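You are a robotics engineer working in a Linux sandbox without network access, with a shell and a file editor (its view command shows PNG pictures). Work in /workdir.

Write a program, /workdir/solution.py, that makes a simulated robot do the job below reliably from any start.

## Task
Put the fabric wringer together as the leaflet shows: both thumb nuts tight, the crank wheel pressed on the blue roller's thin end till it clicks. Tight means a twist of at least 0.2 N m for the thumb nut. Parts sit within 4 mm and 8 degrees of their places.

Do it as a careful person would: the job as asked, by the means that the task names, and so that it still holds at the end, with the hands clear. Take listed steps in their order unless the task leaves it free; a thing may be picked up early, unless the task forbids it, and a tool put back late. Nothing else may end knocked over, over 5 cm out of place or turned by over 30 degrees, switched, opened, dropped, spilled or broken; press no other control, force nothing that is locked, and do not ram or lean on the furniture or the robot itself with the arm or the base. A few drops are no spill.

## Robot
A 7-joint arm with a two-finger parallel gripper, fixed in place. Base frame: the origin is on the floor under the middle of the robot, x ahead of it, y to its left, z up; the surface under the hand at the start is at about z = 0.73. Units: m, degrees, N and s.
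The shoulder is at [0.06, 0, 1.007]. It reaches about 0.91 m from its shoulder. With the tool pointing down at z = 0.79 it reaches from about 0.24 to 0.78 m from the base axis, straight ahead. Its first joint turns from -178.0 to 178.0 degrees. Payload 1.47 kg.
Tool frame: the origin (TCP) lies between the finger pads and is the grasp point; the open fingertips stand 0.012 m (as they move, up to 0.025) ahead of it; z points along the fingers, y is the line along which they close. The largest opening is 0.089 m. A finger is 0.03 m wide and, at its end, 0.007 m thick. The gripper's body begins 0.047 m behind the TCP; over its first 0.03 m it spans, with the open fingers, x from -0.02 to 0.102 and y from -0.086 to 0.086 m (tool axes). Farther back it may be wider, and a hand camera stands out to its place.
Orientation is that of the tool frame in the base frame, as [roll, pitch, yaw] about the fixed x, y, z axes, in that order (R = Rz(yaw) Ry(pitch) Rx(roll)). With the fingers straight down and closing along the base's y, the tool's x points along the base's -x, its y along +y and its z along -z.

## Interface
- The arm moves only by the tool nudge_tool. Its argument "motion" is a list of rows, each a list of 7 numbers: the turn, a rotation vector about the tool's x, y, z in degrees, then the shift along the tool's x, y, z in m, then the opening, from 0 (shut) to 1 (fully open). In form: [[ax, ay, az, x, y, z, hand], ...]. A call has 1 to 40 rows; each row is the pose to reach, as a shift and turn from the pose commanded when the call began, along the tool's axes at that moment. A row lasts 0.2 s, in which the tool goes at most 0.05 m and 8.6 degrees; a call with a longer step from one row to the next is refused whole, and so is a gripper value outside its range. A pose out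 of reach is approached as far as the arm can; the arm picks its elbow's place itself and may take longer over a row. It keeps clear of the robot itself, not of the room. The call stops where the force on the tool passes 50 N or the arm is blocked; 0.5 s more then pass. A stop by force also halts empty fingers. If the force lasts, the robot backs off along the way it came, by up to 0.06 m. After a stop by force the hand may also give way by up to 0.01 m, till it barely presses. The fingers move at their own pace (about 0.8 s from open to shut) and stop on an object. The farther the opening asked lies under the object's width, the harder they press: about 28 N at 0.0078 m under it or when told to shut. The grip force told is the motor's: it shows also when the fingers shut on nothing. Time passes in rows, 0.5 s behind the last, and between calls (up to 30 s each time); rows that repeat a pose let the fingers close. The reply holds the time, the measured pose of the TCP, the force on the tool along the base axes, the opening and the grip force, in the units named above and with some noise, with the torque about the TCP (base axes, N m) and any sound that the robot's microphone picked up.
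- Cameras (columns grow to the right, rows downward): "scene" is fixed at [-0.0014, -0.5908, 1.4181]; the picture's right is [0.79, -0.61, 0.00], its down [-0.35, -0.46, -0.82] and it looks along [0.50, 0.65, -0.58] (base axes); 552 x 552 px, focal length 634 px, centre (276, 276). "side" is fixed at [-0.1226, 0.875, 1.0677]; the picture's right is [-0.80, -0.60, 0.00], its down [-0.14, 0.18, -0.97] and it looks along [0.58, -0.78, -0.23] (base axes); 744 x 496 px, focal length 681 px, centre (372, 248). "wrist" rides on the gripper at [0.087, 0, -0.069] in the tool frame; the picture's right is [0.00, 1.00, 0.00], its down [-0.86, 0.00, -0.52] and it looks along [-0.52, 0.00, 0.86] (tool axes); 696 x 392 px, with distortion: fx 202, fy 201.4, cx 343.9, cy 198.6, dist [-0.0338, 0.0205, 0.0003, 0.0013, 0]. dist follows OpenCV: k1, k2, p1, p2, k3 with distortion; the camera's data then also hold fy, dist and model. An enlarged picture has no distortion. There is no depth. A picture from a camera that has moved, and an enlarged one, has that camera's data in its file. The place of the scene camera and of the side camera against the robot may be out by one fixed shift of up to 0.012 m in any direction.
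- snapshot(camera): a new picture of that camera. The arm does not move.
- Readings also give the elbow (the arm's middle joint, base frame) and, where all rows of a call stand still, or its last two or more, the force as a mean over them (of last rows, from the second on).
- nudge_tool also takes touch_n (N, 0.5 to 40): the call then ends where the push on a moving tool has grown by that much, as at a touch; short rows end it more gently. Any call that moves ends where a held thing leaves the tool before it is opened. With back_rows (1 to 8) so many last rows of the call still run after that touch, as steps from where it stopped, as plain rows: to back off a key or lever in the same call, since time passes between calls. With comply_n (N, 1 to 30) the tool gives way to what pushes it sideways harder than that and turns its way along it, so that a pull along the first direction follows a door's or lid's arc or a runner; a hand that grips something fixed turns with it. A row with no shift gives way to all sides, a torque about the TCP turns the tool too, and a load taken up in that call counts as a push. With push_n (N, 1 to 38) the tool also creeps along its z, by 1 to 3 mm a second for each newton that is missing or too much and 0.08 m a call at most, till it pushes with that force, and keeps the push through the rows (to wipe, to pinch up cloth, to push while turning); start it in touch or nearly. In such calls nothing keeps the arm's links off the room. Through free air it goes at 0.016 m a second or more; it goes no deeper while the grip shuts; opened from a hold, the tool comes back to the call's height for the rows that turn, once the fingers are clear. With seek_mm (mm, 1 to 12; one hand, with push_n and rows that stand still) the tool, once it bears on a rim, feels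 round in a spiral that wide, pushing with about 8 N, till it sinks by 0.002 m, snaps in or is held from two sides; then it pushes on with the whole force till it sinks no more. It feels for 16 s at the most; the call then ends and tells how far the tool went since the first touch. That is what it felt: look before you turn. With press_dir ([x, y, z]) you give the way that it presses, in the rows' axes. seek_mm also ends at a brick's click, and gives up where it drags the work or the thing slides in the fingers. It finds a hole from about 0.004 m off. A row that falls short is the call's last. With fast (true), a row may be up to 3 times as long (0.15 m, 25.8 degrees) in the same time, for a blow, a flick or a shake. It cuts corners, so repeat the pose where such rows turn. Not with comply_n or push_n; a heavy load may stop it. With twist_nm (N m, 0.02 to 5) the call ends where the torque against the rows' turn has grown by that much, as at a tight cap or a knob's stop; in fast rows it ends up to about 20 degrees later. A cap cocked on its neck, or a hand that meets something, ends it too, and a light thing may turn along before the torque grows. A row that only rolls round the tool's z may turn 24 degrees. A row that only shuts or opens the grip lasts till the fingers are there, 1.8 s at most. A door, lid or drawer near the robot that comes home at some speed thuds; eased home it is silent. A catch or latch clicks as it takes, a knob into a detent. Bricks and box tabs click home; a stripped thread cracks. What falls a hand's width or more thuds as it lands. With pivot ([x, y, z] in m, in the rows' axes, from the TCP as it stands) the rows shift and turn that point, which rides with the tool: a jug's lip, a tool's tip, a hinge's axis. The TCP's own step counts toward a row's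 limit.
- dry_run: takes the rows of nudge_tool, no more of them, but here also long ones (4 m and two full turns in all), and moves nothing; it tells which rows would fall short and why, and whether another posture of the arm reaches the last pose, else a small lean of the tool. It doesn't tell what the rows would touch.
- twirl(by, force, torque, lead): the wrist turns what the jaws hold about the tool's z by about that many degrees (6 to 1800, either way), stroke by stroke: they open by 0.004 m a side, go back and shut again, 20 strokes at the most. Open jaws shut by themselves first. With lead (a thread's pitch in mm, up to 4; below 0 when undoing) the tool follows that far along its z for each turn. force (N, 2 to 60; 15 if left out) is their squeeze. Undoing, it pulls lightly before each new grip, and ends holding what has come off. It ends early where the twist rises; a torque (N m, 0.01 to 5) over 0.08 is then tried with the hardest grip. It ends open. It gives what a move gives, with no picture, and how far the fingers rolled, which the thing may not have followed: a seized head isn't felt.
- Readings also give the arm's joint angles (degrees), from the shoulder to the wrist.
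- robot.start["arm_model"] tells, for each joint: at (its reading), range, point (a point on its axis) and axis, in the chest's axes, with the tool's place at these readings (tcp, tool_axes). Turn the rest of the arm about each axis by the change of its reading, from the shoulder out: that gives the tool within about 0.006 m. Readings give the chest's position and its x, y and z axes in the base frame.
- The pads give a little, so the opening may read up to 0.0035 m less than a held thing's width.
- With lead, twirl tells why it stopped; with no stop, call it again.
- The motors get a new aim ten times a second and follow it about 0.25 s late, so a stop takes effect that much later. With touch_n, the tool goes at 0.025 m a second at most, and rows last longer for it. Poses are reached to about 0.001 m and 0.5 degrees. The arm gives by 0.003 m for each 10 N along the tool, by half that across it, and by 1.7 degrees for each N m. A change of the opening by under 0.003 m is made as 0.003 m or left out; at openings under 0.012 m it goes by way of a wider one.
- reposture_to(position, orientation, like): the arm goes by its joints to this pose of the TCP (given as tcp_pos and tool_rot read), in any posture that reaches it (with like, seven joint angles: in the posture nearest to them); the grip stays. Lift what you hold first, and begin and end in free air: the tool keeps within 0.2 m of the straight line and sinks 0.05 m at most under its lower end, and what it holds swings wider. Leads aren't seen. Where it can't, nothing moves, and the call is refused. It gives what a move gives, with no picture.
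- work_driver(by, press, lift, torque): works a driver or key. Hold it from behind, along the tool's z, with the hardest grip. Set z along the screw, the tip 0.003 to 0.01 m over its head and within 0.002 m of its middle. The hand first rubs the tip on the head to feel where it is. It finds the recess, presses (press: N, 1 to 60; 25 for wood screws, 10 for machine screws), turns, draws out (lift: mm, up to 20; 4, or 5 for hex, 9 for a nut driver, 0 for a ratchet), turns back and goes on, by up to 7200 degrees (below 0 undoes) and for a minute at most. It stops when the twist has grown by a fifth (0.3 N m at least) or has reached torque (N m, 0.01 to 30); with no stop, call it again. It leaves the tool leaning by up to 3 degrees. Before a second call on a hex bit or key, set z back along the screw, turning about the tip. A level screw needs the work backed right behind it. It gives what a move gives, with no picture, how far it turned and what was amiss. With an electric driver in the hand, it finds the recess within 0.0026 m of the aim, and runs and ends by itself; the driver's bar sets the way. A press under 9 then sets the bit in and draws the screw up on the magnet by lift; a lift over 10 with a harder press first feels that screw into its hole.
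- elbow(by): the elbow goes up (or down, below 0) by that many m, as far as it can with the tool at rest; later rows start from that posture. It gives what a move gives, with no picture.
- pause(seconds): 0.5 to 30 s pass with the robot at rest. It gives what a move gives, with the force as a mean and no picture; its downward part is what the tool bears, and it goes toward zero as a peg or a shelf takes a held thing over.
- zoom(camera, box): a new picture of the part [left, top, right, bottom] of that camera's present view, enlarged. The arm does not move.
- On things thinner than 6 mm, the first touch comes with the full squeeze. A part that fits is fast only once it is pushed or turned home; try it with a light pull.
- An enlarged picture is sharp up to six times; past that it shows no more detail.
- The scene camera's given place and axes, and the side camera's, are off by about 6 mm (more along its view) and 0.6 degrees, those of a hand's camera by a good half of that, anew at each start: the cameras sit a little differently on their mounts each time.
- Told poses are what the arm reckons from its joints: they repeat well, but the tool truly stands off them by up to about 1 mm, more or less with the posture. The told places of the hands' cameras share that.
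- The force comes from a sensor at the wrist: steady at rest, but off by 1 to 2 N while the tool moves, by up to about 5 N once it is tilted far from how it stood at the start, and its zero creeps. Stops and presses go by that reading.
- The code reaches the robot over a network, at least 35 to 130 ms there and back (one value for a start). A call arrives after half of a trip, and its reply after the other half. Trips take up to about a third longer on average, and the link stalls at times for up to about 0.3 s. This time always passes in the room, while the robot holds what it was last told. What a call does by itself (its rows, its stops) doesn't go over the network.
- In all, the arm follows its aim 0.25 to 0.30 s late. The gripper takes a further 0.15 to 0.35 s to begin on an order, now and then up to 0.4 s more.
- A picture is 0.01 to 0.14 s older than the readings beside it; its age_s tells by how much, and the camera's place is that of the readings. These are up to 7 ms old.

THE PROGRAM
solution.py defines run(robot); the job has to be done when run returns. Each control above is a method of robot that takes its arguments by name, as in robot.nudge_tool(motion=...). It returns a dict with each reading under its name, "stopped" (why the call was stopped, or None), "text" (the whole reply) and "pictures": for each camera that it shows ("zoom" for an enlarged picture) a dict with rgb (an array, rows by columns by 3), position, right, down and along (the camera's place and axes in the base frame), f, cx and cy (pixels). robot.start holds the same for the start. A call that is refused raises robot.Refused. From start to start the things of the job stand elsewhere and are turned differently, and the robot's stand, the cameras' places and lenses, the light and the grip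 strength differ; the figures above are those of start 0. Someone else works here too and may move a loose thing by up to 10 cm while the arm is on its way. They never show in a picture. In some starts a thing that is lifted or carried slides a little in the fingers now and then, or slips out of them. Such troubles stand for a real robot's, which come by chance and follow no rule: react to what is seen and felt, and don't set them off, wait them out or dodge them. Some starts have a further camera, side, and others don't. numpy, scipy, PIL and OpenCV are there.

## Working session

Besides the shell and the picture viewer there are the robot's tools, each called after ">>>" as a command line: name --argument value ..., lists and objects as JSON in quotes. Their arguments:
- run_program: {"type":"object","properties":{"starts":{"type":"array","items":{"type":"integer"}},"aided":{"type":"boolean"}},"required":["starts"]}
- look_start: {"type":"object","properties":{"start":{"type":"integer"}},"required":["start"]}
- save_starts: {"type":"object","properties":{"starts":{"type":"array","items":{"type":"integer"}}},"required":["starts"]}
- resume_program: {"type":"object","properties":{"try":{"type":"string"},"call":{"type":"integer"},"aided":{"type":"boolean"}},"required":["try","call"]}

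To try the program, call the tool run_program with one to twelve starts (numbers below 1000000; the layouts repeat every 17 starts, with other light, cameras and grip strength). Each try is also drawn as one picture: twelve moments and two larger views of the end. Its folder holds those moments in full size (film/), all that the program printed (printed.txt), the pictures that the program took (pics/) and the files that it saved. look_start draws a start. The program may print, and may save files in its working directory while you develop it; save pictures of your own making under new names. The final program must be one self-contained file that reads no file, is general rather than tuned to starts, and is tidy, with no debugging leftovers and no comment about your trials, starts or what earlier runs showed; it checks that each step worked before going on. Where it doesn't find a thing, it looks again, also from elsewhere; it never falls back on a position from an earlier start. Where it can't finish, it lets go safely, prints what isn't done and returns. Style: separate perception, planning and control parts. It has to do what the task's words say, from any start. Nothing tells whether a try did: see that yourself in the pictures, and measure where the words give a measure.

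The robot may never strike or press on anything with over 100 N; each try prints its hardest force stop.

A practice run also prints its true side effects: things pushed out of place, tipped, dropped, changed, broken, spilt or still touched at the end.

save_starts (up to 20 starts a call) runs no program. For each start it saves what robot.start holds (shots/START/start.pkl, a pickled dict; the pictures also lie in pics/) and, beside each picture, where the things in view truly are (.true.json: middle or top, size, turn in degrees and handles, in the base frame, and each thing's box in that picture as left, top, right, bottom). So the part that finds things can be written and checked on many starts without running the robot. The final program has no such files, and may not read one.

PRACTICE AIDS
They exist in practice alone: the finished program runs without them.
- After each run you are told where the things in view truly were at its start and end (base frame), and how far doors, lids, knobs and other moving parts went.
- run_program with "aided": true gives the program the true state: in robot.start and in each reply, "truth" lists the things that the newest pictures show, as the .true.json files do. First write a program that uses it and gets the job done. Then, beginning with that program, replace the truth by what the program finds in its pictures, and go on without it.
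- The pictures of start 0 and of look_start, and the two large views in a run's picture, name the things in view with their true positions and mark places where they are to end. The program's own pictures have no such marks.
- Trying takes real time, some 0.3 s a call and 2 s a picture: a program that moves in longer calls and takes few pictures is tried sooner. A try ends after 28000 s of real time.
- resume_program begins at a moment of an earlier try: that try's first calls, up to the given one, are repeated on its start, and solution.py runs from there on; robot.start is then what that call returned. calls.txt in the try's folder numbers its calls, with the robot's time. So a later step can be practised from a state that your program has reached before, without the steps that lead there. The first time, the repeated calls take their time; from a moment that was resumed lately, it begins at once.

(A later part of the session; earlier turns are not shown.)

```bash
cd /workdir; wc -l src/*; cat src/70_job*
```

```text
    20 src/00_head.py
   229 src/10_geom.py
   159 src/20_parts.py
   243 src/30_view.py
   203 src/32_find.py
   220 src/34_measure.py
    85 src/40_kin.py
   547 src/42_plan.py
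   159 src/50_arm.py
   139 src/52_move.py
   285 src/60_scout.py
   376 src/70_job.py
  2665 total


class Assembly:
    """Fits the parts one by one, checks each, and tries again after a setback."""

    TRIES = 8
    OFFSETS = np.array([(0, 0), (0, 0), (0, 1), (0, -1), (1, 0), (-1, 0)]) * 2 * MM
    ASIDE = 0.085  # a wide part hides the frame from the hand camera unless it is held this far off
    THREAD, PITCH, TIGHT = 6 * MM, 1 * MM, 0.35
    PAN_FLOOR = 4 * MM

    def __init__(self, robot):
        self.arm = Arm(robot)
        self.bench = Bench(TABLE_HEIGHT)
        camera = HandCamera(robot, self.arm.tool)
        self.planner = Planner(Kinematics(robot.start), self.bench, camera.told[:3, 3])
        self.hand = Hand(self.arm, self.planner)
        self.scout = Scout(self.hand, camera)
        self.plan, self.hold, self.origin = None, None, None
        self.aims, self.attempt, self.frame_checked, self.fallen_in = [], 0, False, False
        self.home = None

    def persist(self, name, action):
        """Does a thing, anew after each setback.  Returns whether it has worked in the end."""
        for self.attempt in range(1, self.TRIES + 1):
            try:
                if self.attempt > 1:
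                    self.hand.rise()
                action()
                return True
            except (Setback, self.arm.robot.Refused) as setback:
                print(f"{name}: {setback}")
                self.take_note(setback)
        return False

    def take_note(self, setback):
        """Notes that the hand has lost its part, or else the pose at which it has failed."""
        load = self.hand.load
        if load and (isinstance(setback, Dropped) or self.arm.width < load.kind.across / 2):
            self.fallen_in = self.bench.in_frame(Item(load.kind, self.arm.tool @ load.pose))
            self.hand.load = None
        else:
            self.planner.spurned += self.aims
        self.aims = []

    def get_ready(self):
        self.scout.calibrate(self.scout.find_frame())
        self.scout.touch_base()
        self.scout.survey(LONG_KINDS + SMALL_KINDS, least=3)
        self.bench.note_layout()

    # Taking and setting down

    def approach(self, item, plan):
        """Hovers over a part and looks.  Returns whether the plan still suits what it sees."""
        self.arm.opening = plan.opening
        outlook = self.hand.free_pose(hovering(plan.pick))
        if item.kind in SMALL_KINDS and self.planner.hidden(item, outlook):
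            outlook = [*self.scout.vantages(item), outlook][0]
        before = item.pose
        self.scout.confirm(item, outlook)
        distance, angle = gap_between(before, item.pose)
        plan.pick = item.pose @ inverse(before) @ plan.pick
        return distance < 8 * MM and angle < 7 and self.planner.suits(item, plan)

    def take(self, item, planning):
        """Picks a part up as a planning function says.  Returns whether there was a way."""
        for _ in range(4):
            plan = planning(item)
            if plan is None:
                return False
            self.aims = [plan.pick]
            if self.approach(item, plan):
                self.plan = plan
                if self.origin is None or not self.bench.in_frame(item):
                    self.origin = plan.pick @ inverse(plan.grip.pose)
                self.hand.grip(item, plan)
                self.hold = Hold(self.hand.load, *self.scout.look_at_load())
                self.hand.load = self.hold.load
                if self.hold.looks[1].merit < 0.4 and self.attempt <= 3:
                    self.bench.loose.append(item)
                    self.hand.let_go()
                    raise Setback("it doesn't lie in the fingers as it should")
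                self.hand.move(shifted(self.arm.aim, 0.02 * Z), stride=0.007)
                return True
        raise Setback("the part doesn't keep still")

    def set_down(self, goal):
        """Puts the part that is in the fingers down at a pose on the mat."""
        above = shifted(goal @ inverse(self.hand.load.pose), 0.04 * Z)
        self.hand.travel(self.hand.free_pose(above))
        self.hand.load, _ = self.hold.review(*self.scout.look_at_load())
        tool = goal @ inverse(self.hand.load.pose)
        self.hand.move(shifted(tool, (self.arm.aim[2, 3] - tool[2, 3]) * Z))
        if not self.arm.feel(shifted(tool, 0.012 * Z), 4):
            self.arm.feel(shifted(tool, -6 * MM * Z), 3, 0.002)
        self.bench.loose.append(Item(self.hand.load.kind, goal))
        self.hand.let_go()

    def fetch(self, step):
        """Gets a part for the step into the fingers, held so that it can go into its place."""
        kind = step.kind
        for _ in range(5):
            if not any(item.kind is kind for item in self.bench.loose):
                self.scout.search(kind)
            items = [item for item in self.bench.loose if item.kind is kind]
            if not items:
                raise Setback("it is nowhere to be seen")
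            plans = {item: self.planner.plan_fitting(item, step) for item in items}
            item = min(items, key=lambda i: cost_of(plans[i]) - i.merit)
            if kind is WHEEL and (stance := self.planner.plan_turning(item, step)) is not None:
                self.home = self.bench.frame if self.home is None else self.home
                self.turn_wringer(stance)
                continue
            if not plans[item] and not item.seen_closely:
                self.scout.inspect(item)
            if self.take(item, lambda i: self.planner.plan_fitting(i, step)):
                return
            if kind in SMALL_KINDS and self.take(item, self.planner.plan_shifting):
                self.plan.shifting = True
                self.set_down(self.plan.goal)
            elif dragging := self.planner.plan_dragging(item):
                self.aims = [dragging[0]]
                self.hand.drag(item, *dragging)
            else:
                self.scout.doubt(item)
                raise Setback("the hand can't get at it")
        raise Setback("it doesn't come to lie so that it can be fitted")

    # Fitting

    def tool_at(self, step, seat, rise):
        """The tool pose that holds the part that far out from its seat."""
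        return self.bench.frame @ shifted(seat, rise * step.way) @ inverse(self.hand.load.pose)

    def rise_of(self, step, seat):
        """How far out from its seat the part in the fingers is."""
        where = inverse(self.bench.frame) @ self.arm.tool @ self.hand.load.pose
        return (where[:3, 3] - seat[:3, 3]) @ step.way

    def watch_load(self, points=()):
        """Takes a picture of the load and the points.  A part that has slid is put back."""
        view, *holding = self.scout.look_at_load(points)
        self.hand.load, slid = self.hold.review(view, *holding)
        if slid and self.attempt <= 3:
            self.aims = []
            self.set_down(self.origin)
            raise Setback("it has slid in the fingers")
        return view

    def sight(self, step, seat):
        """Measures the frame and the part in the fingers in one picture."""
        view = self.watch_load(Item(step.kind, self.bench.frame @ seat).surroundings(0.05))
        if not self.scout.track_frame(view) and not self.frame_checked:
            self.aims = []
            self.set_down(self.origin)
            self.scout.refind_frame()
            self.frame_checked = True
            raise Setback("the frame didn't show where it was")

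    def go_round(self, seat, tool):
        """Carries a small part low and beside the frame till it is abreast of its seat."""
        load, frame = self.hand.load, self.bench.frame
        x, y, _ = apply(inverse(frame) @ self.arm.tool, load.middle)
        held = Item(load.kind, self.arm.tool @ load.pose)
        if not self.bench.in_frame(held) and x / seat[0, 3] < 0.8:
            abreast = apply(frame, (seat[0, 3], math.copysign(self.ASIDE, y), 0.03))
            stop = self.planner.within_reach(shifted(tool, abreast - apply(tool, load.middle)),
                                             self.hand.cloud())
            if stop is not None:
                self.hand.travel(stop)

    def aim_at(self, step, seat):
        """From over the frame: brings the part to just before its entry, with a look or two."""
        load, frame = self.hand.load, self.bench.frame
        start = max(step.entry, self.plan.drop) + 0.012
        near = self.tool_at(step, seat, start)
        lowest = apply(near @ load.pose, load.kind.skin)[:, 2].min()
        lookout = shifted(near, max(0, frame[2, 3] + FRAME.solid.bounds[1, 2] + 0.015 - lowest) * Z)
        if step.kind is WHEEL:
            lookout = self.tool_at(step, seat, start + 0.025)
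        elif step.kind in (BAR, PAN):
            lookout = shifted(lookout, -self.ASIDE * turn(Z, crosswise(frame)) @ X)
        elif step.kind in SMALL_KINDS:
            self.go_round(seat, near)
        self.hand.travel(self.hand.free_pose(lookout))
        self.sight(step, seat)
        near = self.tool_at(step, seat, start)
        over = pose(near[:3, 3] * (1, 1, 0) + self.arm.aim[:3, 3] * Z, self.arm.aim[:3, :3])
        self.hand.move(over, near, stride=0.01)
        if step.kind is BAR:
            self.watch_load()
        elif step.kind is not PAN:
            self.sight(step, seat)

    def line_up(self, step):
        """Chooses the way in for the part in the fingers, and aims.  Returns the seat."""
        plan, goals = self.plan, [self.bench.frame @ seat for seat in step.seats]
        _, goal, drop = self.planner.best_put(None, plan.grip, goals, step.drops)
        if goal is None:
            raise Setback("the hand can't get it to its place")
        plan.goal, plan.drop, self.aims = goal, drop, [shifted(goal @ plan.grip.pose, drop * Z)]
        seat = inverse(self.bench.frame) @ goal
        self.aim_at(step, seat)
        return seat

    def lower(self, step, seat, rise, newtons=4):
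        """Goes straight on till the part is that far out from its seat, or meets something."""
        way = self.bench.frame[:3, :3] @ step.way
        target = shifted(self.arm.aim, (rise - self.rise_of(step, seat)) * way)
        self.arm.feel(target, newtons, 0.003)

    def back_off(self, step, seat, rise):
        way = self.bench.frame[:3, :3] @ step.way
        self.hand.move(shifted(self.arm.aim, (rise - self.rise_of(step, seat)) * way), stride=0.005)

    def ease_in(self, step, seat, rise):
        """Takes the part in to a depth, guided by the edges.  Returns whether it got there."""
        self.lower(step, seat, rise)
        for newtons, seek in step.nudges:
            if self.rise_of(step, seat) > rise + step.slack:
                self.arm.push(self.bench.frame[:3, :3] @ -step.way, newtons, seek)
        return self.rise_of(step, seat) < rise + step.slack

    def enter(self, step, seat, stop):
        """Gets the part past its entry and on till it is that far out from its seat."""
        across = np.cross(step.way, Y), Y
        for number, offset in enumerate(self.OFFSETS):
            aimed, start = shifted(seat, offset @ across), max(step.entry, stop) + 5 * MM
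            if number:
                self.aim_at(step, seat)
            self.hand.move(self.tool_at(step, aimed, start), stride=0.005)
            self.arm.true_up()
            stages = sorted({max(step.entry - 8 * MM - step.slack, stop), stop}, reverse=True)
            if all(self.ease_in(step, seat, rise) for rise in stages):
                return
            self.back_off(step, seat, start)
        self.set_down(self.origin)
        self.frame_checked = False
        raise Setback("it doesn't go into its place")

    def bed_pan(self):
        """Rubs the pan round with the fingertips on its floor till it drops between the ribs."""
        for radius in (5 * MM, 8 * MM):
            if not 1.2 * MM < self.scout.feel_floor() - self.PAN_FLOOR < 8 * MM:
                break
            circle = [radius * turn(Z, angle) @ X for angle in range(0, 451, 45)]
            self.arm.rub([*circle, np.zeros(3)], 4)
            self.hand.rise()
        self.hand.rise()

    def tighten(self, seat):
        """Turns the nut that sits on its stud down till it is tight."""
        load, self.hand.load, turned = self.hand.load, None, 0
        self.arm.set_opening(NUT.across + 8 * MM)
        for _ in range(5):
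            left = max(0, self.THREAD - turned / 360 * self.PITCH)
            place = apply(self.bench.frame @ seat, left * Z + self.plan.grip.pose[:3, 3])
            self.hand.move(pose(place, downward(heading(self.arm.aim[:3, 0]))))
            rolled, tight = self.arm.twirl(1080, self.PITCH, self.TIGHT)
            turned += rolled
            if tight and turned / 360 * self.PITCH > self.THREAD / 2:
                return
            if tight:
                self.arm.twirl(-turned - 540, -self.PITCH)
                self.arm.set_opening(0)
                self.hand.load = load
                raise Setback("it binds before it is down")
        raise Setback("it doesn't come tight")

    def press_home(self, step, seat):
        """Pushes the wheel along the roller's thin end till it clicks, and evens out the play."""
        for newtons in (4, 5, 5, 5, 5):
            if not self.arm.clicked:
                self.lower(step, seat, -0.016, newtons)
        if not self.arm.clicked:
            self.back_off(step, seat, step.entry + 4 * MM)
            raise Setback("it doesn't click")
        self.back_off(step, seat, 0)

    def check(self, step, fallen_in):
        """Looks whether the part sits in its place; one caught on the way counts as loose."""
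        merit, stray = self.scout.sight_fitted(step)
        if stray:
            self.bench.loose.append(stray)
            self.scout.inspect(stray)
            seat = self.bench.frame @ step.seats[0]
            distance, angle = gap_between(stray.nearest_likeness(seat), seat)
            if distance > 3 * MM or angle > 7:
                raise Setback("it doesn't sit right")
            self.bench.loose.remove(stray)
        elif merit < 0.5:
            self.scout.survey([step.kind], first=self.bench.frame[:3, 3])
            if merit < 0.35 or fallen_in or not self.bench.lacks(step.kind):
                raise Setback("it isn't in its place")
        self.bench.fitted.append((step.kind, step.seats[0]))
        self.origin, self.frame_checked = None, False

    def put_in(self, step):
        """Brings the part of a step from the table into its place and lets go of it."""
        if self.hand.load and self.attempt % 3 == 0:
            self.set_down(self.origin)
        elif self.hand.load and self.plan.shifting:
            self.set_down(self.plan.goal)
        if not self.hand.load:
            self.fetch(step)
        seat = self.line_up(step)
        if step.kind is WHEEL:
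            self.arm.clicked = False
            self.enter(step, seat, step.entry - 8 * MM)
            self.press_home(step, seat)
        elif step.kind is NUT:
            self.enter(step, seat, self.THREAD)
            self.tighten(seat)
        else:
            self.enter(step, seat, self.plan.drop)
            if self.plan.drop == 0 and step.kind is not PAN:
                self.arm.push(-Z, 5)
        self.hand.let_go()

    def fit(self, step):
        """Fits and checks a part.  One that has fallen into the frame may be in its place."""
        fallen_in, self.fallen_in = self.fallen_in, False
        if not fallen_in or step.kind in (NUT, WHEEL):
            self.put_in(step)
        if step.kind is PAN:
            self.bed_pan()
        self.check(step, fallen_in)

    def turn_wringer(self, goal):
        """Slides the screwed-up wringer round on the mat by its top bar."""
        self.scout.refind_frame()
        handle = self.planner.wringer_handle(goal)
        self.hand.slide(self.bench.frame @ handle, goal @ handle, BAR.across)
        self.bench.frame = self.bench.on_mat(goal)
        self.scout.refind_frame()

    def turn_back(self):
        """Turns the wringer back as it stood, drawn in by the room that the wheel takes."""
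        goal = self.home @ pose(-WHEEL_ROOM * X)
        self.turn_wringer(goal)
        distance, angle = gap_between(self.bench.frame, self.home)
        if distance > 0.045 or angle > 15:
            raise Setback("it doesn't stand as before")

    def put_away(self):
        """Sets down what is still in the fingers: where it came from, or else on a free spot."""
        load = self.hand.load
        if load and self.attempt > 1:
            spot = self.bench.free_spots(Item(load.kind, self.origin), self.attempt)[-1]
            self.set_down(shifted(self.origin, (spot - self.origin)[:3, 3] * (1, 1, 0)))
        elif load:
            self.set_down(self.origin)

    def withdraw(self):
        """Takes the hand up and away from everything."""
        self.hand.rise()
        self.hand.travel(self.hand.free_pose(self.hand.aloft(self.arm.aim)))


def run(robot):
    assembly = Assembly(robot)
    fitted = assembly.bench.fitted
    if assembly.persist("frame", assembly.get_ready):
        for step in LEAFLET:
            if not assembly.persist(step.kind.name, functools.partial(assembly.fit, step)):
                break
    if len(fitted) == len(LEAFLET):
        print("The wringer is assembled.")
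    else:
        print("Not fitted:", ", ".join(step.kind.name for step in LEAFLET[len(fitted):]))
    if not assembly.persist("hand", assembly.put_away):
        print("A part is still in the fingers.")
    elif assembly.home is not None and not assembly.persist("wringer", assembly.turn_back):
        print("The wringer isn't turned back.")
    assembly.persist("hand", assembly.withdraw)
```

```bash
cd /workdir; cat src/00_head* src/20_parts* src/50_arm* src/52_move*
```

```text
"""Assembles the fabric wringer in the order of its leaflet.

Sections: geometry (poses, solids, the parts' drawings), perception (cameras, finding and
fitting parts), planning (arm model, clearance, choice of grips), control (moves and guarded
moves) and the job itself.  Lengths are in metres unless a table says millimetres.
"""
import copy
import functools
import itertools
import math

import cv2
import numpy as np
from scipy import ndimage
from scipy.spatial.transform import Rotation

MM = 0.001
X, Y, Z = np.eye(3)




# ======================================================================================
# The parts and the hand, drawn in millimetres
# ======================================================================================

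ENDS = (1, -1)
UPRIGHT, LYING, HALF_TURN, END_FOR_END = np.eye(4), spin(Y, 90), spin(Z, 180), spin(X, 180)
FULL_OPENING = 0.0888
MAT = 9 * MM  # how thick the mat is on which the parts are laid out
BASE_PLATE = (-121, 121, -58, 58, 0, 13)
ARROWS = [pair for e in ENDS for pair in itertools.combinations(
    [(39.7, e * 36.5, 14.3), (39.7, e * 55.4, 14.3), (90, e * 46, 14.3)], 2)]
ARROW_PATCHES = Solid(plain_boxes=[(x, x + 17, e * 46 - half, e * 46 + half, 13, 14.3)
                                   for e in ENDS for x, half in ((39, 10), (56, 7), (73, 4))])
LEDGES = np.array([13.3, 17.3, 64.5, 134]) * MM  # the base, the pan's floor, the cheeks' steps
THIN_END = (0, 0, 5, 118.5, 137.5)
KNUCKLE = np.array([(14.5, 20), (20, 34), (25.5, 49.5), (16.5, 55), (8.5, 58.5)])  # from its pivot


def frame_solid(*boxes):
    """Origin under the base's middle, x along the rollers toward the red arrows."""
    boxes = list(boxes)
    for e, s in itertools.product(ENDS, ENDS):
        cheek = (e * 98.2, e * 111.5)
        boxes += [(*cheek, s * 8.3, s * 26.6, 14, 134), (*cheek, s * 26.6, s * 56.8, 14, 64.5),
                  (*cheek, s * 26.6, s * 38.4, 64.5, 75.6),
                  (*cheek, s * 52.4, s * 56.8, 64.5, 75.5),
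                  (e * 30.3, e * 81.2, s * 29.3, s * 32.1, 14, 18.6)]
    for e in ENDS:
        boxes += [(e * 94.1, e * 115.6, -15.8, 15.8, 14, 27.3),
                  (e * 81.2, e * 84, -32.1, 32.1, 14, 18.6)]
    studs = [(e * 105, e * 17.5, 3, 134, 158.8) for e in ENDS]
    return Solid(boxes, studs, ARROWS, plain_boxes=[BASE_PLATE])


def slider_solid(*peg):
    """A bearing or a pressure block: a core that runs in a cheek's slot, between two flanges."""
    flanges = [(e * 7.85, e * 10.35, -14.8, 14.8, 0, 18) for e in ENDS]
    return Solid([*flanges, (-7.85, 7.85, -7.1, 7.1, 0, 18)], peg)


def roller_solid(*thin_end):
    collars = [(0, 0, 11, e * 86.1, e * 90.6) for e in ENDS]
    return Solid(cylinders=[(0, 0, 18, -74.7, 74.7), (0, 0, 7, -118.5, 118.5), *collars, *thin_end])


def finger_swing(opening):
    """The angle (radians) at which the links stand out that carry the fingers."""
    return math.asin((0.035465 - (FULL_OPENING - opening) / 2) / 0.055)


def fingertip(opening):
    """How far the fingertips stand ahead of the TCP."""
    return 0.055 * math.cos(finger_swing(opening)) - 0.030


def skew(width, opening):
    """By how many degrees a bar of some width is askew when it holds the fingers that far open."""
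    angles = np.radians(np.arange(25))
    return np.interp(opening, width / np.cos(angles) + 30 * MM * np.tan(angles), np.degrees(angles))


@functools.lru_cache
def hand_solid(opening):
    """The room that the gripper and its camera take up, in the tool frame."""
    half, tip = opening / 2 / MM, fingertip(opening) / MM
    knuckle = KNUCKLE @ turn(Z, math.degrees(finger_swing(opening)))[:2, :2] + (35, -89.5)
    boxes = [(-25, 25, -51, 51, -70, -47), (-37.5, 37.5, -52, 52, -154, -70),
             (-55, -31, -17, 17, -121, -84), (72, 98, -22, 22, -103, -69),
             (98, 107, -22, 22, -97, -80), (35, 84, -22, 22, -128, -98)]
    for e in ENDS:
        boxes += [(-15, 15, e * half, e * (half + 7), tip - 39, tip),
                  (-11, 11, e * (half + 7), e * (half + 12), tip - 39, tip - 8),
                  (-18, 18, e * (half + 5), e * (half + 18), tip - 54, tip - 39),
                  (-18, 18, e * 30, e * (half + 33), -99, tip - 54)]
        boxes += [(-6, 6, e * 30, e * max(a[0], b[0]), a[1], b[1])
                  for a, b in zip(knuckle, knuckle[1:])]
    return Solid(plain_boxes=boxes)


@functools.lru_cache
def hand_skin(opening):
    """Points on the hand, and round the room that the wrist may take up behind it."""
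    fine, coarse = (hand_solid(opening).skin(step * MM) for step in (2.5, 6))
    wrist = Solid(plain_cylinders=[(0, 0, 55, -150, -205), (0, 0, 100, -205, -295)]).skin(14 * MM)
    return np.vstack([fine[fine[:, 2] > fingertip(opening) - 0.02], coarse, wrist])


class Kind:
    """A sort of part.

    across: its width between the fingers.  rests: the ways in which it may lie on a table, the
    usual one first.  likenesses: the turns after which it is as good as before.  patch: for a
    long part, the length, width and height of its coloured top.  mark: what tells its ends apart.
    cradle: what it is laid out on.  room: the space to keep clear of, if more than the solid.
    """

    def __init__(self, name, solid, colour, across, rests, likenesses=(), patch=None, mark=None,
                 cradle=None, room=None):
        self.name, self.solid, self.colour, self.across = name, solid, colour, across * MM
        self.mark, self.cradle, self.room = mark, cradle, room or solid
        hull = np.vstack(self.room.hulls)
        self.rests = [shifted(rest, -Z * apply(rest, hull)[:, 2].min()) for rest in rests]
        self.round = not len(solid.low)
        self.reversible = bool(likenesses)
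        self.likenesses = [like @ spin(Z, roll) for like in (UPRIGHT, *likenesses)
                           for roll in range(0, 360, 10 if self.round else 360)]
        self.patch = None if patch is None else np.array(patch) * MM
        self.skin = self.room.skin(6 * MM)


def cradle_solid(half_length, height):
    chocks = [(e * (half_length - 18), e * half_length, -22, 22, 0, height) for e in ENDS]
    return Solid(plain_boxes=[(-half_length, half_length, -26, 26, 0, 6), *chocks])


STAND = Solid(plain_boxes=[(0, 10, -380, 380, 40, 320)])  # the leaflet, before it is leant back
BEHIND = 115 * MM  # how far behind the last of the long parts the leaflet stands
FRAME = Kind("frame", frame_solid(), "green", 14, [UPRIGHT], patch=(242, 116, 14),
             mark=Solid(lines=ARROWS, plain_boxes=[BASE_PLATE]))
BAR_SEAT = pose(134 * MM * Z)
CAPPED_FRAME = Kind("frame", frame_solid((-121, 121, -28, 28, 134, 146)), "green", 14, [UPRIGHT])
PAN_RIM = [pair for e in ENDS for pair in (((-75, e * 27.5, 16), (75, e * 27.5, 16)),
                                           ((e * 79, -23, 16), (e * 79, 23, 16)))]
PAN_WALLS = [box for e in ENDS for box in ((-79.5, 79.5, e * 25.7, e * 27.7, 0, 16),
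                                           (e * 77.5, e * 79.5, -27.7, 27.7, 0, 16))]
PAN = Kind("drip pan", Solid(lines=PAN_RIM, plain_boxes=[(-79.5, 79.5, -27.7, 27.7, 0, 16)]),
           "steel", 56, [UPRIGHT], [HALF_TURN], patch=(159, 55, 16),
           room=Solid(plain_boxes=[(-79.5, 79.5, -27.7, 27.7, 0, 3), *PAN_WALLS]))
BAR = Kind("top bar", Solid([(-121, 121, -28, 28, 0, 12)],
                            rings=[(e * 105, e * 17.5, 3.8, 12) for e in ENDS]),
           "wood", 56, [UPRIGHT], [HALF_TURN], patch=(242, 56, 12))
BLUE_ROLLER = Kind("blue roller", roller_solid(THIN_END), "blue", 35.6, [LYING],
                   patch=(150, 36, 25), mark=Solid(cylinders=[THIN_END]),
                   cradle=cradle_solid(112, 34))
WHITE_ROLLER = Kind("white roller", roller_solid(), "white", 35.6, [LYING], [END_FOR_END],
                    patch=(150, 36, 25), cradle=cradle_solid(112, 34))
ROD_ENDS = [(0, 0, r, e * a, e * b) for e in ENDS
            for r, a, b in ((6, 95, 115.5), (8.7, 115.5, 121))]
ROD = Kind("guide rod", Solid(cylinders=ROD_ENDS, plain_cylinders=[(0, 0, 6, -115.5, 115.5)]),
           "steel", 11.6, [LYING], [END_FOR_END], patch=(242, 12, 18), cradle=cradle_solid(86, 26))
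BEARING = Kind("bearing", slider_solid(), "brass", 21, [UPRIGHT, LYING, spin(X, 90)], [HALF_TURN])
BLOCK = Kind("pressure block", slider_solid((0, 0, 3.85, 18, 26)), "black", 21,
             [UPRIGHT, LYING, spin(X, 90), spin(X, 145), spin(Y, 130)], [HALF_TURN])
PEG_OVER = shifted(END_FOR_END, 18 * MM * Z)  # a block in the same place, its peg the other way
SPRING = Kind("spring", Solid(cylinders=[(0, 0, 6.65, 1.2, 18.8)],
                              rings=[(0, 0, 4.6, z) for z in (1.2, 18.8)], ribbed=True),
              "red", 13.6, [UPRIGHT, LYING], [shifted(END_FOR_END, 20 * MM * Z)],
              room=Solid(plain_cylinders=[(0, 0, 6.8, 0, 20)]))
NUT = Kind("thumb nut", Solid(cylinders=[(0, 0, 13.7, 4.8, 14.9), (0, 0, 7, 0, 4.8)],
                              rings=[(0, 0, 3.2, z) for z in (0, 14.9)]), "brass", 28,
           [spin(Y, tilt) for tilt in (0, 35, 60, 90, 180)])
WHEEL = Kind("crank wheel", Solid(cylinders=[(0, 0, 27.3, 19.2, 30.8), (0, 0, 13.75, 0, 19.2)]),
             "red", 55.6, [spin(Y, tilt) for tilt in (0, 55)],
             room=Solid(plain_cylinders=[(0, 0, 27.8, 19.2, 56), (0, 0, 13.75, 0, 19.2)]))
LONG_KINDS = [PAN, BAR, BLUE_ROLLER, WHITE_ROLLER, ROD]
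SMALL_KINDS = [WHEEL, BEARING, NUT, BLOCK, SPRING]
PROPS = [kind.room for kind in (FRAME, *LONG_KINDS)]  # what a fallen part may come to lie on


# ======================================================================================
# Control
# ======================================================================================

class Setback(Exception):
    """A step went wrong in a way that a fresh look and another try may mend."""


class Dropped(Setback):
    """The part has left the fingers."""

    def __init__(self):
        super().__init__("the part left the fingers")


class Arm:
    """Moves the tool by poses in the base frame and keeps the latest readings."""

    GIVE = 0.3 * MM

    def __init__(self, robot):
        self.robot, self.clicked = robot, False
        self._read(robot.start)
        self.aim = self.tool
        self.opening = self.width

    def _read(self, reply):
        rotation = Rotation.from_euler("xyz", reply["tool_rot"], degrees=True).as_matrix()
        self.tool = pose(reply["tcp_pos"], rotation)
        self.joints = np.array(reply["joint angles"])
        self.force = np.array(reply.get("mean force") or reply["ft_force"])
        self.torque = np.array(reply["wrist_torque"])
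        self.width = reply["grip_width"]
        self.text = reply["text"]
        heard = [line for line in self.text.splitlines() if line.startswith("heard")]
        self.clicked |= any("snap" in line or "click" in line for line in heard)

    def _rows(self, poses):
        """The poses as rows of a motion, whose turns run on past half a turn."""
        rows, turned, opening = [], np.zeros(3), min(1, self.opening / FULL_OPENING)
        for step in (inverse(self.aim) @ p for p in poses):
            short = rotation_vector(step[:3, :3])
            turned = min(short, short - 360 * unit(short), key=lambda v: np.linalg.norm(v - turned))
            rows.append([*turned.tolist(), *step[:3, 3].tolist(), opening])
        return rows

    def _track(self, expected):
        """Keeps the commanded pose in step with the measured one, past the arm's small scatter."""
        shift = self.tool[:3, 3] - expected[:3, 3]
        lean = rotation_vector(self.tool[:3, :3] @ expected[:3, :3].T)
        slack = 0.8 * MM + 0.3 * MM * np.linalg.norm(self.force)
        shift -= np.clip(shift, -slack, slack)
        lean -= np.clip(lean, -0.5, 0.5)
        rotation = turn(lean, np.linalg.norm(lean)) @ expected[:3, :3]
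        self.aim = pose(expected[:3, 3] + shift, rotation)

    def follow(self, waypoints, stride=0.04, swing=8.0, hold=0, **options):
        """Goes through the poses.  Returns whether a touch or a block has stopped it."""
        poses = between([self.aim, *waypoints], stride, swing)[1:]
        poses += poses[-1:] * hold
        while poses:
            count = 1
            while count < min(40, len(poses)) and gap_between(self.aim, poses[count])[1] < 165:
                count += 1
            batch, poses = poses[:count], poses[count:]
            reply = self.robot.nudge_tool(motion=self._rows(batch), **options)
            self._read(reply)
            why = reply["stopped"] or ""
            if "as much as was asked" in why:
                self._track(self._nearest_on([self.aim, *batch]))
                return True
            if why or "out of reach" in self.text:
                self._halt(why)
                return True
            self._track(batch[-1])
        return False

    def _halt(self, why):
        """Takes the arm's pose as its aim after a call that has ended early."""
        self.aim = self.tool
        if "left the tool" in why:
            raise Dropped

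    def _nearest_on(self, poses):
        fine = between(poses, 0.2 * MM, 0.3)
        places = np.array([p[:3, 3] + 0.03 * p[:3, 0] for p in fine])
        here = self.tool[:3, 3] + 0.03 * self.tool[:3, 0]
        return fine[np.linalg.norm(places - here, axis=1).argmin()]

    def move(self, *waypoints, **options):
        """A move through free air, which nothing ought to stop."""
        if self.follow(waypoints, **options):
            raise Setback("the arm stopped short")

    def feel(self, target, newtons, stride=0.005):
        """A slow move that ends at a touch.  Returns whether it touched."""
        return self.follow([target], stride=stride, touch_n=newtons)

    def push(self, direction, newtons, seek=0):
        """Presses on with a steady force, and gives way to the sides or feels round for a hole."""
        before, manner = self.force, {"seek_mm": seek / MM} if seek else {"comply_n": 1}
        reply = self.robot.nudge_tool(motion=self._rows([self.aim] * 4), push_n=newtons,
                                      press_dir=(direction @ self.aim[:3, :3]).tolist(), **manner)
        self._read(reply)
        self._halt(reply["stopped"] or "")
        pressing = max(0, (before - self.force) @ direction)
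        self.aim = shifted(self.tool, self.GIVE * pressing * direction)

    def rub(self, offsets, newtons):
        """Slides the fingertips through level offsets while they press down with a steady force."""
        start = self.aim
        poses = between([start, *(shifted(start, offset) for offset in offsets)], 4 * MM, 1)[1:]
        self._read(self.robot.nudge_tool(motion=self._rows([start] * 3 + poses), push_n=newtons))
        self.aim = self.tool

    def true_up(self):
        """Takes out most of the small miss between the commanded pose and the measured one."""
        miss = np.clip(self.aim[:3, 3] - self.tool[:3, 3], -MM, MM)
        self.follow([shifted(self.aim, 0.7 * miss)])

    def set_opening(self, opening):
        self.opening = max(0.0, opening)
        self.follow([self.aim])

    def reaches(self, waypoints):
        """Whether the arm, from its present posture, gets through the poses."""
        stride, swing = 0.05, 12.0
        while len(poses := between([self.aim, *waypoints], stride, swing)[1:]) > 40:
            stride, swing, waypoints = stride * 1.3, swing * 1.3, waypoints[::-2][::-1]
        return "every row is in reach" in self.robot.dry_run(motion=self._rows(poses))["text"]

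    def reposture(self, target, joints):
        """Goes to a pose by way of the joints.  Returns whether there was a way."""
        angles = Rotation.from_matrix(target[:3, :3]).as_euler("xyz", degrees=True)
        try:
            reply = self.robot.reposture_to(position=target[:3, 3].tolist(),
                                            orientation=angles.tolist(), like=joints.tolist())
        except self.robot.Refused:
            return False
        self._read(reply)
        self._track(target)
        if reply["stopped"]:
            self._halt(reply["stopped"])
            raise Setback("the arm stopped short")
        return True

    def rest(self):
        """Stands still for a moment, for a steady reading of the force."""
        self._read(self.robot.pause(seconds=0.5))

    def twirl(self, degrees, pitch, torque=None):
        """Screws what is between the fingers.  Returns how far, and if the torque was reached."""
        limit = {"torque": torque} if torque else {}
        reply = self.robot.twirl(by=float(np.clip(degrees, -1800, 1800)), lead=pitch / MM, **limit)
        self._read(reply)
        self.aim, self.opening = self.tool, self.width
        return abs(reply["fingers rolled"]), "rose to the torque" in (reply["stopped"] or "")


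class Hand:
    """Takes the hand, and the part in it, through free air and up to things."""

    EASING = 4 * MM  # the arm's give, lifted by this much, takes about 13 N off a heavy thing

    def __init__(self, arm, planner):
        self.arm, self.planner = arm, planner
        self.load = None

    def body(self):
        return hand_solid(round(self.arm.width, 4)), self.arm.tool

    def bodies(self):
        """The hand and its load, as things that hide others."""
        loads = [(self.load.kind.room, self.arm.tool @ self.load.pose)] if self.load else []
        return [self.body(), *loads]

    def cloud(self):
        """Points on the hand and its load, in the tool frame."""
        points = hand_skin(round(max(self.arm.width, self.arm.opening), 3))
        if self.load:
            points = np.vstack([points, apply(self.load.pose, self.load.kind.skin)])
        return points

    def move(self, *waypoints, stride=0.04):
        self.arm.move(*waypoints, stride=min(stride, 0.03) if self.load else stride, hold=1)
        if self.load and self.arm.width < self.load.kind.across / 2:
            raise Dropped

    def free_pose(self, tool):
        """The nearest pose that is clear of all things and within reach."""
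        free = self.planner.within_reach(tool, self.cloud())
        if free is None:
            raise Setback("a place is out of reach")
        return free

    def _path(self, end):
        joints, strain = self.planner.kinematics.postures([end])
        if not np.isfinite(strain[0]):
            raise Setback("a place is out of reach")
        return self.planner.path(self.arm.aim, self.arm.joints, end, joints[0], self.cloud())

    def aloft(self, tool):
        """The same turn of the tool, high up where the arm can swing freely."""
        shoulder = self.planner.kinematics.shoulder
        outward = unit((tool[:3, 3] - shoulder) * (1, 1, 0))
        above = (shoulder + 0.15 * tool[:3, 2]) * (1, 1, 0) + (self.planner.bench.height + 0.32) * Z
        options = [pose(above + radius * outward, tool[:3, :3])
                   for radius in (0.42, 0.5, 0.34, 0.58)]
        return options[np.isfinite(self.planner.kinematics.postures(options)[1]).argmax()]

    def climb(self):
        """Goes high up without turning, over whatever lies on the way."""
        here, joints = self.arm.aim, self.arm.joints
        self.arm.follow(self.planner.path(here, joints, self.aloft(here), joints, self.cloud()))

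    def swing(self, end):
        """Goes by the arm's joints, from high up, to a pose that is high up too."""
        here = self.arm.aim[:3, 3]
        plain = self.aloft(pose(here, downward(heading(here - self.planner.kinematics.shoulder))))
        joints, strain = self.planner.kinematics.postures([end, plain])
        if not np.isfinite(strain[0]):
            raise Setback("a place is out of reach")
        if not self.arm.reposture(end, joints[0]):
            if not self.arm.reposture(plain, joints[1]):
                self.arm.follow([plain])
            if not self.arm.reposture(end, joints[0]):
                raise Setback("the arm finds no way to change its posture")

    def travel(self, end):
        """Goes to a pose over everything between; changes the arm's posture if it has to."""
        path = self._path(end)
        if not self.arm.reaches(path):
            self.climb()
            self.swing(self.aloft(end))
            path = self._path(end)
        self.move(*path)

    def rise(self):
        """Goes up till it is clear of all things."""
        above = self.planner.cleared(self.arm.aim, self.cloud())
        if above[2, 3] > self.arm.aim[2, 3]:
            free = self.planner.within_reach(self.arm.aim, self.cloud())
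            straight = free is None or np.hypot(*(free - above)[:2, 3]) > MM
            self.arm.follow([above if straight else free], stride=0.02)

    def let_go(self):
        """Opens the fingers a little and draws them back."""
        self.load = None
        self.arm.set_opening(self.arm.width + RELEASE + 0.5 * MM)
        self.arm.follow([self.arm.aim @ pose(-0.02 * Z)], stride=0.007)
        self.rise()

    def descend(self, tool):
        """Comes straight down on a pose from free air.  Returns whether it has met something."""
        self.travel(self.free_pose(shifted(tool, 0.03 * Z)))
        self.move(shifted(tool, (self.arm.aim[2, 3] - tool[2, 3]) * Z))
        return self.arm.feel(tool, 4)

    def drag(self, item, tool, way):
        """Draws a part along the table, with the shut fingers pressing on its top."""
        self.arm.opening = 0.0
        if (not self.descend(shifted(tool, 8 * MM * Z))
                and self.arm.feel(shifted(tool, -0.018 * Z), 3, 0.003)):
            self.arm.follow([shifted(self.arm.aim, -MM * Z)])
            self.arm.feel(shifted(self.arm.aim, way), 10, 0.004)
            item.pose = shifted(item.pose, 0.75 * way)
        item.seen_closely = False
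        self.rise()

    def slide(self, start, end, width):
        """Grips a heavy thing, takes some of its weight and slides it to another tool pose."""
        self.arm.opening = width + 0.016
        if self.descend(start):
            raise Setback("the fingers met something on the way down")
        self.arm.set_opening(0)
        if abs(self.arm.width - width) < 4 * MM:
            square, end = self.arm.width, shifted(end, self.EASING * Z)
            way = np.sign(rotation_vector(start[:3, :3].T @ end[:3, :3])[2])
            self.arm.follow([shifted(start, self.EASING * Z)])
            if not self.arm.follow([end], stride=0.004, swing=3):
                self.arm.follow([end @ spin(Z, way * skew(square, self.arm.width))], swing=3)
            self.arm.follow([shifted(self.arm.aim, -self.EASING * Z)])
        self.let_go()

    def grip(self, item, plan):
        """Lowers the fingers round a part and closes them."""
        self.descend(plan.pick)
        if self.arm.tool[2, 3] > plan.pick[2, 3] + 2.5 * MM:
            raise Setback("the fingers met something on the way down")
        self.arm.set_opening(0)
        if not -4 * MM < self.arm.width - plan.grip.width < 2 * MM:
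            self.arm.set_opening(plan.opening)
            raise Setback("the fingers didn't close on the part")
        missed = apply(inverse(self.arm.tool), plan.pick[:3, 3]) * (1, 0, 1)
        self.load = Item(item.kind, shifted(inverse(plan.grip.pose), missed))
        self.planner.bench.loose.remove(item)
```

```bash
cd /workdir; for d in runs/0{36,37,38,39,42}_start*; do [ -f $d/log.txt ] && { echo "== $d"; sed -n '/STEP crank wheel 1/,$p' $d/log.txt | grep -E "push|feel True|snap|click|fitted" | grep -v '!' | sed -e 's/in row.*measured one//' | cut -c1-150; }; done 2>/dev/null | tail -150
```

```text
== runs/037_start51
== runs/037_start56
== runs/037_start57
== runs/037_start60
== runs/037_start62
== runs/038_start51
== runs/038_start56
== runs/038_start57
== runs/038_start62
== runs/039_start70
584 1263s   feel True from [-0.1 -0.  -0.6] at [149.6 236.6  34.7] off [-0.3  0.5  6.4] F [0.  0.3 0.6] T [-1.  2.  1.] w 0.0554
609 1298s   feel True from [-0.2  0.1 -0.3] at [151.   -3.1  56.7] off [14.9  0.2 -0.6] F [ 0.6 -0.6  1.2] T [ 1. 10. 11.] w 0.0554
615 1308s  fitted crank wheel 0.89 None pic127:0.89/0.39 true[-14.   -0.1  -0.3] tilt90
== runs/039_start71
512 1152s   feel True from [-0.  -0.7 -0.8] at [167.9  -0.8  58.7] off [ 7.4 -0.8 -1.2] F [ 0.2  0.1 -0.4] T [1. 6. 3.] w 0.0552
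513 1156s   push 7 0.004   at [150.5  -1.3  57.7] F [ 1.8 -2.1 -0.9] T [ 5. -2. -5.] turn [-0.5 -1.   0.7] w 0.0552
519 1165s  fitted crank wheel 0.8 None pic105:0.80/0.32 true[ 6.9 -8.2 -0.9] tilt90
== runs/039_start75
596 1302s   feel True from [ 0.1 -0.9 -0.2] at [151.4   3.6  57.4] off [14.7 -0.3 -0.8] F [-0.3 -0.1  0.5] T [  8. -10.   8.] w 0.0556
602 1312s  fitted crank wheel 0.88 None pic126:0.88/0.47 true[ -8.7 -10.1  -1.3] tilt90
== runs/039_start76
523 1146s   feel True from [-0.1 -0.8 -1. ] at [152.3  -0.1  58.7] off [16.3 -0.8 -0.4] F [-1.   0.2  0.6] T [-6. -1. -7.] w 0.0551
529 1154s  fitted crank wheel 0.73 None pic108:0.73/0.39 true[ 9.2 -9.  -1.3] tilt90
== runs/039_start80
491 1124s   feel True from [-0.  -0.2 -0. ] at [171.   -3.9  59.4] off [ 9.5  0.3 -0.2] F [ 0.1 -0.1  0.2] T [ 3.  2. -2.] w 0.0552
492 1132s   push 7 0.004   at [151.6  -2.2  56.6] F [-3.3  4.5 -0.1] T [-2.  6. -4.] turn [ 0.7 -0.1 -0.2] w 0.0552
498 1141s  fitted crank wheel 0.87 None pic100:0.87/0.48 true[-7.5  9.9  0.3] tilt90
== runs/039_start82
594 1229s   feel True from [ 0.1 -0.9 -0.3] at [168.4   0.4  60.1] off [ 9.6 -0.7 -0.9] F [0.8 0.3 0.3] T [-5.  7.  8.] w 0.0552
595 1237s   push 7 0.004   at [149.6  -0.7  56. ] F [ 3.3 -4.  -0. ] T [ 4. -2. -2.] turn [-0.2  0.1  0.3] w 0.0552
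602 1247s  fitted crank wheel 0.71 None pic125:0.71/0.40 true[ 8.8 -8.7 -1. ] tilt90
== runs/039_start84
== runs/042_start100
585 1239s   feel True from [ 0.9 -1.3 -0.8] at [170.8  -0.5  59.4] off [10.2 -1.2 -1.2] F [ 0.5 -0.5  0.1] T [0. 5. 5.] w 0.0552
586 1247s   push 7 0.004   at [160.8  -2.8  61.7] F [ 3.5 -4.   0.2] T [-2. -1. -1.] turn [ 0.5 -0.3  0.4] w 0.0552
587 1248s   feel True from [ 1.6 -0.   0. ] at [160.7  -2.7  61.7] off [25.9  0.1  0. ] F [-2.9  4.2 -0.2] T [2. 0. 2.] w 0.0552
588 1250s   feel True from [1.5 0.1 0. ] at [160.6  -2.9  61.7] off [25.7 -0.1  0. ] F [-0.4 -0.3 -0.2] T [0. 0. 0.] w 0.0552
589 1251s   feel True from [ 1.4 -0.1  0. ] at [160.6  -3.   61.7] off [25.6 -0.2  0. ] F [-0.1 -0.2  0.1] T [-1.  1.  3.] w 0.0552
590 1252s   feel True from [ 1.4 -0.2  0. ] at [160.5  -2.9  61.7] off [25.5 -0.1  0. ] F [ 0.2  0.1 -0.1] T [0. 0. 1.] w 0.0552
591 1253s   feel True from [ 1.3 -0.1  0. ] at [160.5  -2.8  61.7] off [25.4  0.   0. ] F [-0.3 -0.3  0. ] T [0. 1. 1.] w 0.0552
592 1255s SETBACK it doesn't click ['fit', 'put_in', 'press_home']
601 1267s   feel True from [0.7 0.4 0. ] at [170.9  -3.8  58.6] off [10.2  0.3 -0.2] F [ 0.4 -0.5  0.4] T [1. 0. 0.] w 0.0552
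602 1275s   push 7 0.004   at [160.5  -5.7  59.7] F [ 3.  -4.2 -0.6] T [-7. -1.  6.] turn [-0.8 -1.1  0.3] w 0.0552
603 1276s   feel True from [1.5 0.  0. ] at [160.5  -5.7  59.7] off [25.7  0.   0. ] F [-2.9  4.2 -0.1] T [ 2. -1. -2.] w 0.0552
604 1278s   feel True from [1.5 0.  0. ] at [160.3  -5.8  59.6] off [25.6 -0.1 -0.1] F [-0.1  0.1  0.2] T [-1.  0.  1.] w 0.0552
605 1279s   feel True from [ 1.4 -0.1 -0.1] at [160.1  -5.9  59.6] off [25.2 -0.2 -0.1] F [ 0.1 -0.3  0. ] T [3. 2. 2.] w 0.0552
606 1280s   feel True from [ 1.2 -0.2 -0.1] at [160.1  -5.7  59.5] off [25.  -0.1 -0.2] F [ 0.2  0.4 -0.1] T [-1. -3. -3.] w 0.0552
607 1281s   feel True from [ 1.2 -0.1 -0.2] at [160.   -5.8  59.5] off [24.9 -0.1 -0.2] F [-0.2  0.   0.1] T [ 0. -1. -1.] w 0.0552
608 1283s SETBACK it doesn't click ['fit', 'put_in', 'press_home']
616 1298s   feel True from [ 0.9 -0.5 -0.8] at [ 375.3 -161.6   35.5] off [ 0.8 -0.3  9.4] F [-0.2  0.   0.8] T [-2.  0.  1.] w 0.0552
640 1337s   feel True from [0.8 0.3 0.3] at [168.9  -0.   64.1] off [ 5.8 -0.4  0.2] F [ 0.4 -0.6  0.2] T [0. 0. 0.] w 0.0552
641 1344s   push 7 0.004   at [151.6   0.2  58.6] F [ 2.9 -3.2  0.2] T [-4. -2.  3.] turn [-0.5 -0.1 -0.6] w 0.0552
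647 1353s  fitted crank wheel 0.81 None pic131:0.81/0.44 true[ 7.9 -9.2 -1.3] tilt90
== runs/042_start85
597 1294s   feel True from [-0.5 -0.8 -0.5] at [168.3   1.   54.1] off [ 7.2 -0.4 -0.5] F [-1.  -0.5  0.9] T [3. 4. 8.] w 0.0557
598 1297s   push 7 0.004   at [151.3   1.1  55.1] F [ 0.6 -2.2  0.1] T [-2. -1. -6.] turn [-0.6 -0.1  0.1] w 0.0557
604 1307s  fitted crank wheel 0.86 None pic123:0.86/0.51 true[  0.9 -13.9   0.3] tilt90
== runs/042_start86
508 1091s   feel True from [-0.9 -0.   0.3] at [165.9  -0.1  58.7] off [ 4.6 -0.3 -1.1] F [ 0.3 -0.4  0.4] T [ 2.  0. -1.] w 0.0555
509 1095s   push 7 0.004   at [149.5  -0.   58.4] F [ 1.4 -1.7 -3. ] T [ 2. -3.  0.] turn [0.2 0.3 0.1] w 0.0555
515 1104s  fitted crank wheel 0.9 None pic103:0.90/0.90 true[10.3 -7.6 -0.1] tilt90
== runs/042_start89
536 1160s   feel True from [-0.8 -0.5 -0.5] at [169.9   0.5  59.1] off [ 7.5 -0.2 -0.3] F [-0.1  0.1  0.1] T [-4. -4. -2.] w 0.0553
537 1166s   push 7 0.004   at [150.8  -0.2  61.2] F [ 3.4 -3.1 -0.3] T [ 3.  1. -2.] turn [-0.4 -0.5 -0.3] w 0.0553
543 1175s  fitted crank wheel 0.97 None pic110:0.97/0.44 true[ 6.7 -9.1 -1.7] tilt90
== runs/042_start90
506 1097s   feel True from [-0.9 -0.3 -0. ] at [169.5   4.   58.6] off [ 6.2 -0.6  0.1] F [-0.1  0.5 -0.2] T [-1.  1.  2.] w 0.0554
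507 1100s   push 7 0.004   at [152.    3.8  59.2] F [-1.2 -2.8  0.6] T [ 2. -4. -3.] turn [-0.5 -0.  -0.1] w 0.0554
513 1110s  fitted crank wheel 0.85 None pic104:0.85/0.42 true[ -1.1 -12.4  -0.7] tilt90
== runs/042_start91
473 1039s   feel True from [ 0.1  0.2 -1.3] at [169.5  -0.2  61.1] off [ 9.2  0.  -0.3] F [0.  0.1 0. ] T [-2.  2.  0.] w 0.0553
474 1046s   push 7 0.004   at [150.6  -0.2  58.3] F [ 0.5 -5.2  0.2] T [-1. -2.  7.] turn [-0.3  0.2  0.1] w 0.0553
481 1055s  fitted crank wheel 0.82 None pic96:0.82/0.40 true[ -0.2 -11.8  -0.1] tilt90
== runs/042_start94
511 1182s   feel True from [ 0.1 -0.  -1.1] at [149.9   1.8  55.9] off [15.8 -0.3 -0.6] F [0.1 0.9 0.8] T [-3. -2. 18.] w 0.0553
517 1192s  fitted crank wheel 0.8 None pic103:0.80/0.44 true[ 9.  -8.3 -0.2] tilt90
== runs/042_start95
502 1106s   feel True from [ 0.5 -0.6 -1.2] at [150.4  -0.9  58.7] off [15.1 -1.3 -1.6] F [ 0.2 -0.7  0.4] T [-5. -5. -5.] w 0.0558
508 1115s  fitted crank wheel 0.94 None pic104:0.94/0.42 true[ 8.  -9.1 -0.5] tilt90
== runs/042_start96
537 1216s   feel True from [-0.3  0.2 -0.4] at [169.1   0.2  60.7] off [ 8.   0.4 -0.5] F [-0.1 -0.3  0. ] T [-1. -2. -2.] w 0.0555
538 1223s   push 7 0.004   at [151.4   1.   58.2] F [ 0.2 -4.8  0.7] T [1. 2. 0.] turn [ 0.   0.1 -0.2] w 0.0555
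544 1232s  fitted crank wheel 0.92 None pic110:0.92/0.44 true[  1.6 -12.8  -1.2] tilt90
== runs/042_start98
535 1156s   feel True from [ 1.1 -0.5 -1.2] at [151.5  -0.3  58.5] off [16.2 -0.3 -1.8] F [-0.9 -0.6  0.3] T [ 9. 11. 16.] w 0.0552
541 1165s  fitted crank wheel 0.94 None pic110:0.94/0.50 true[ 8.9 -8.5 -0.9] tilt90
```

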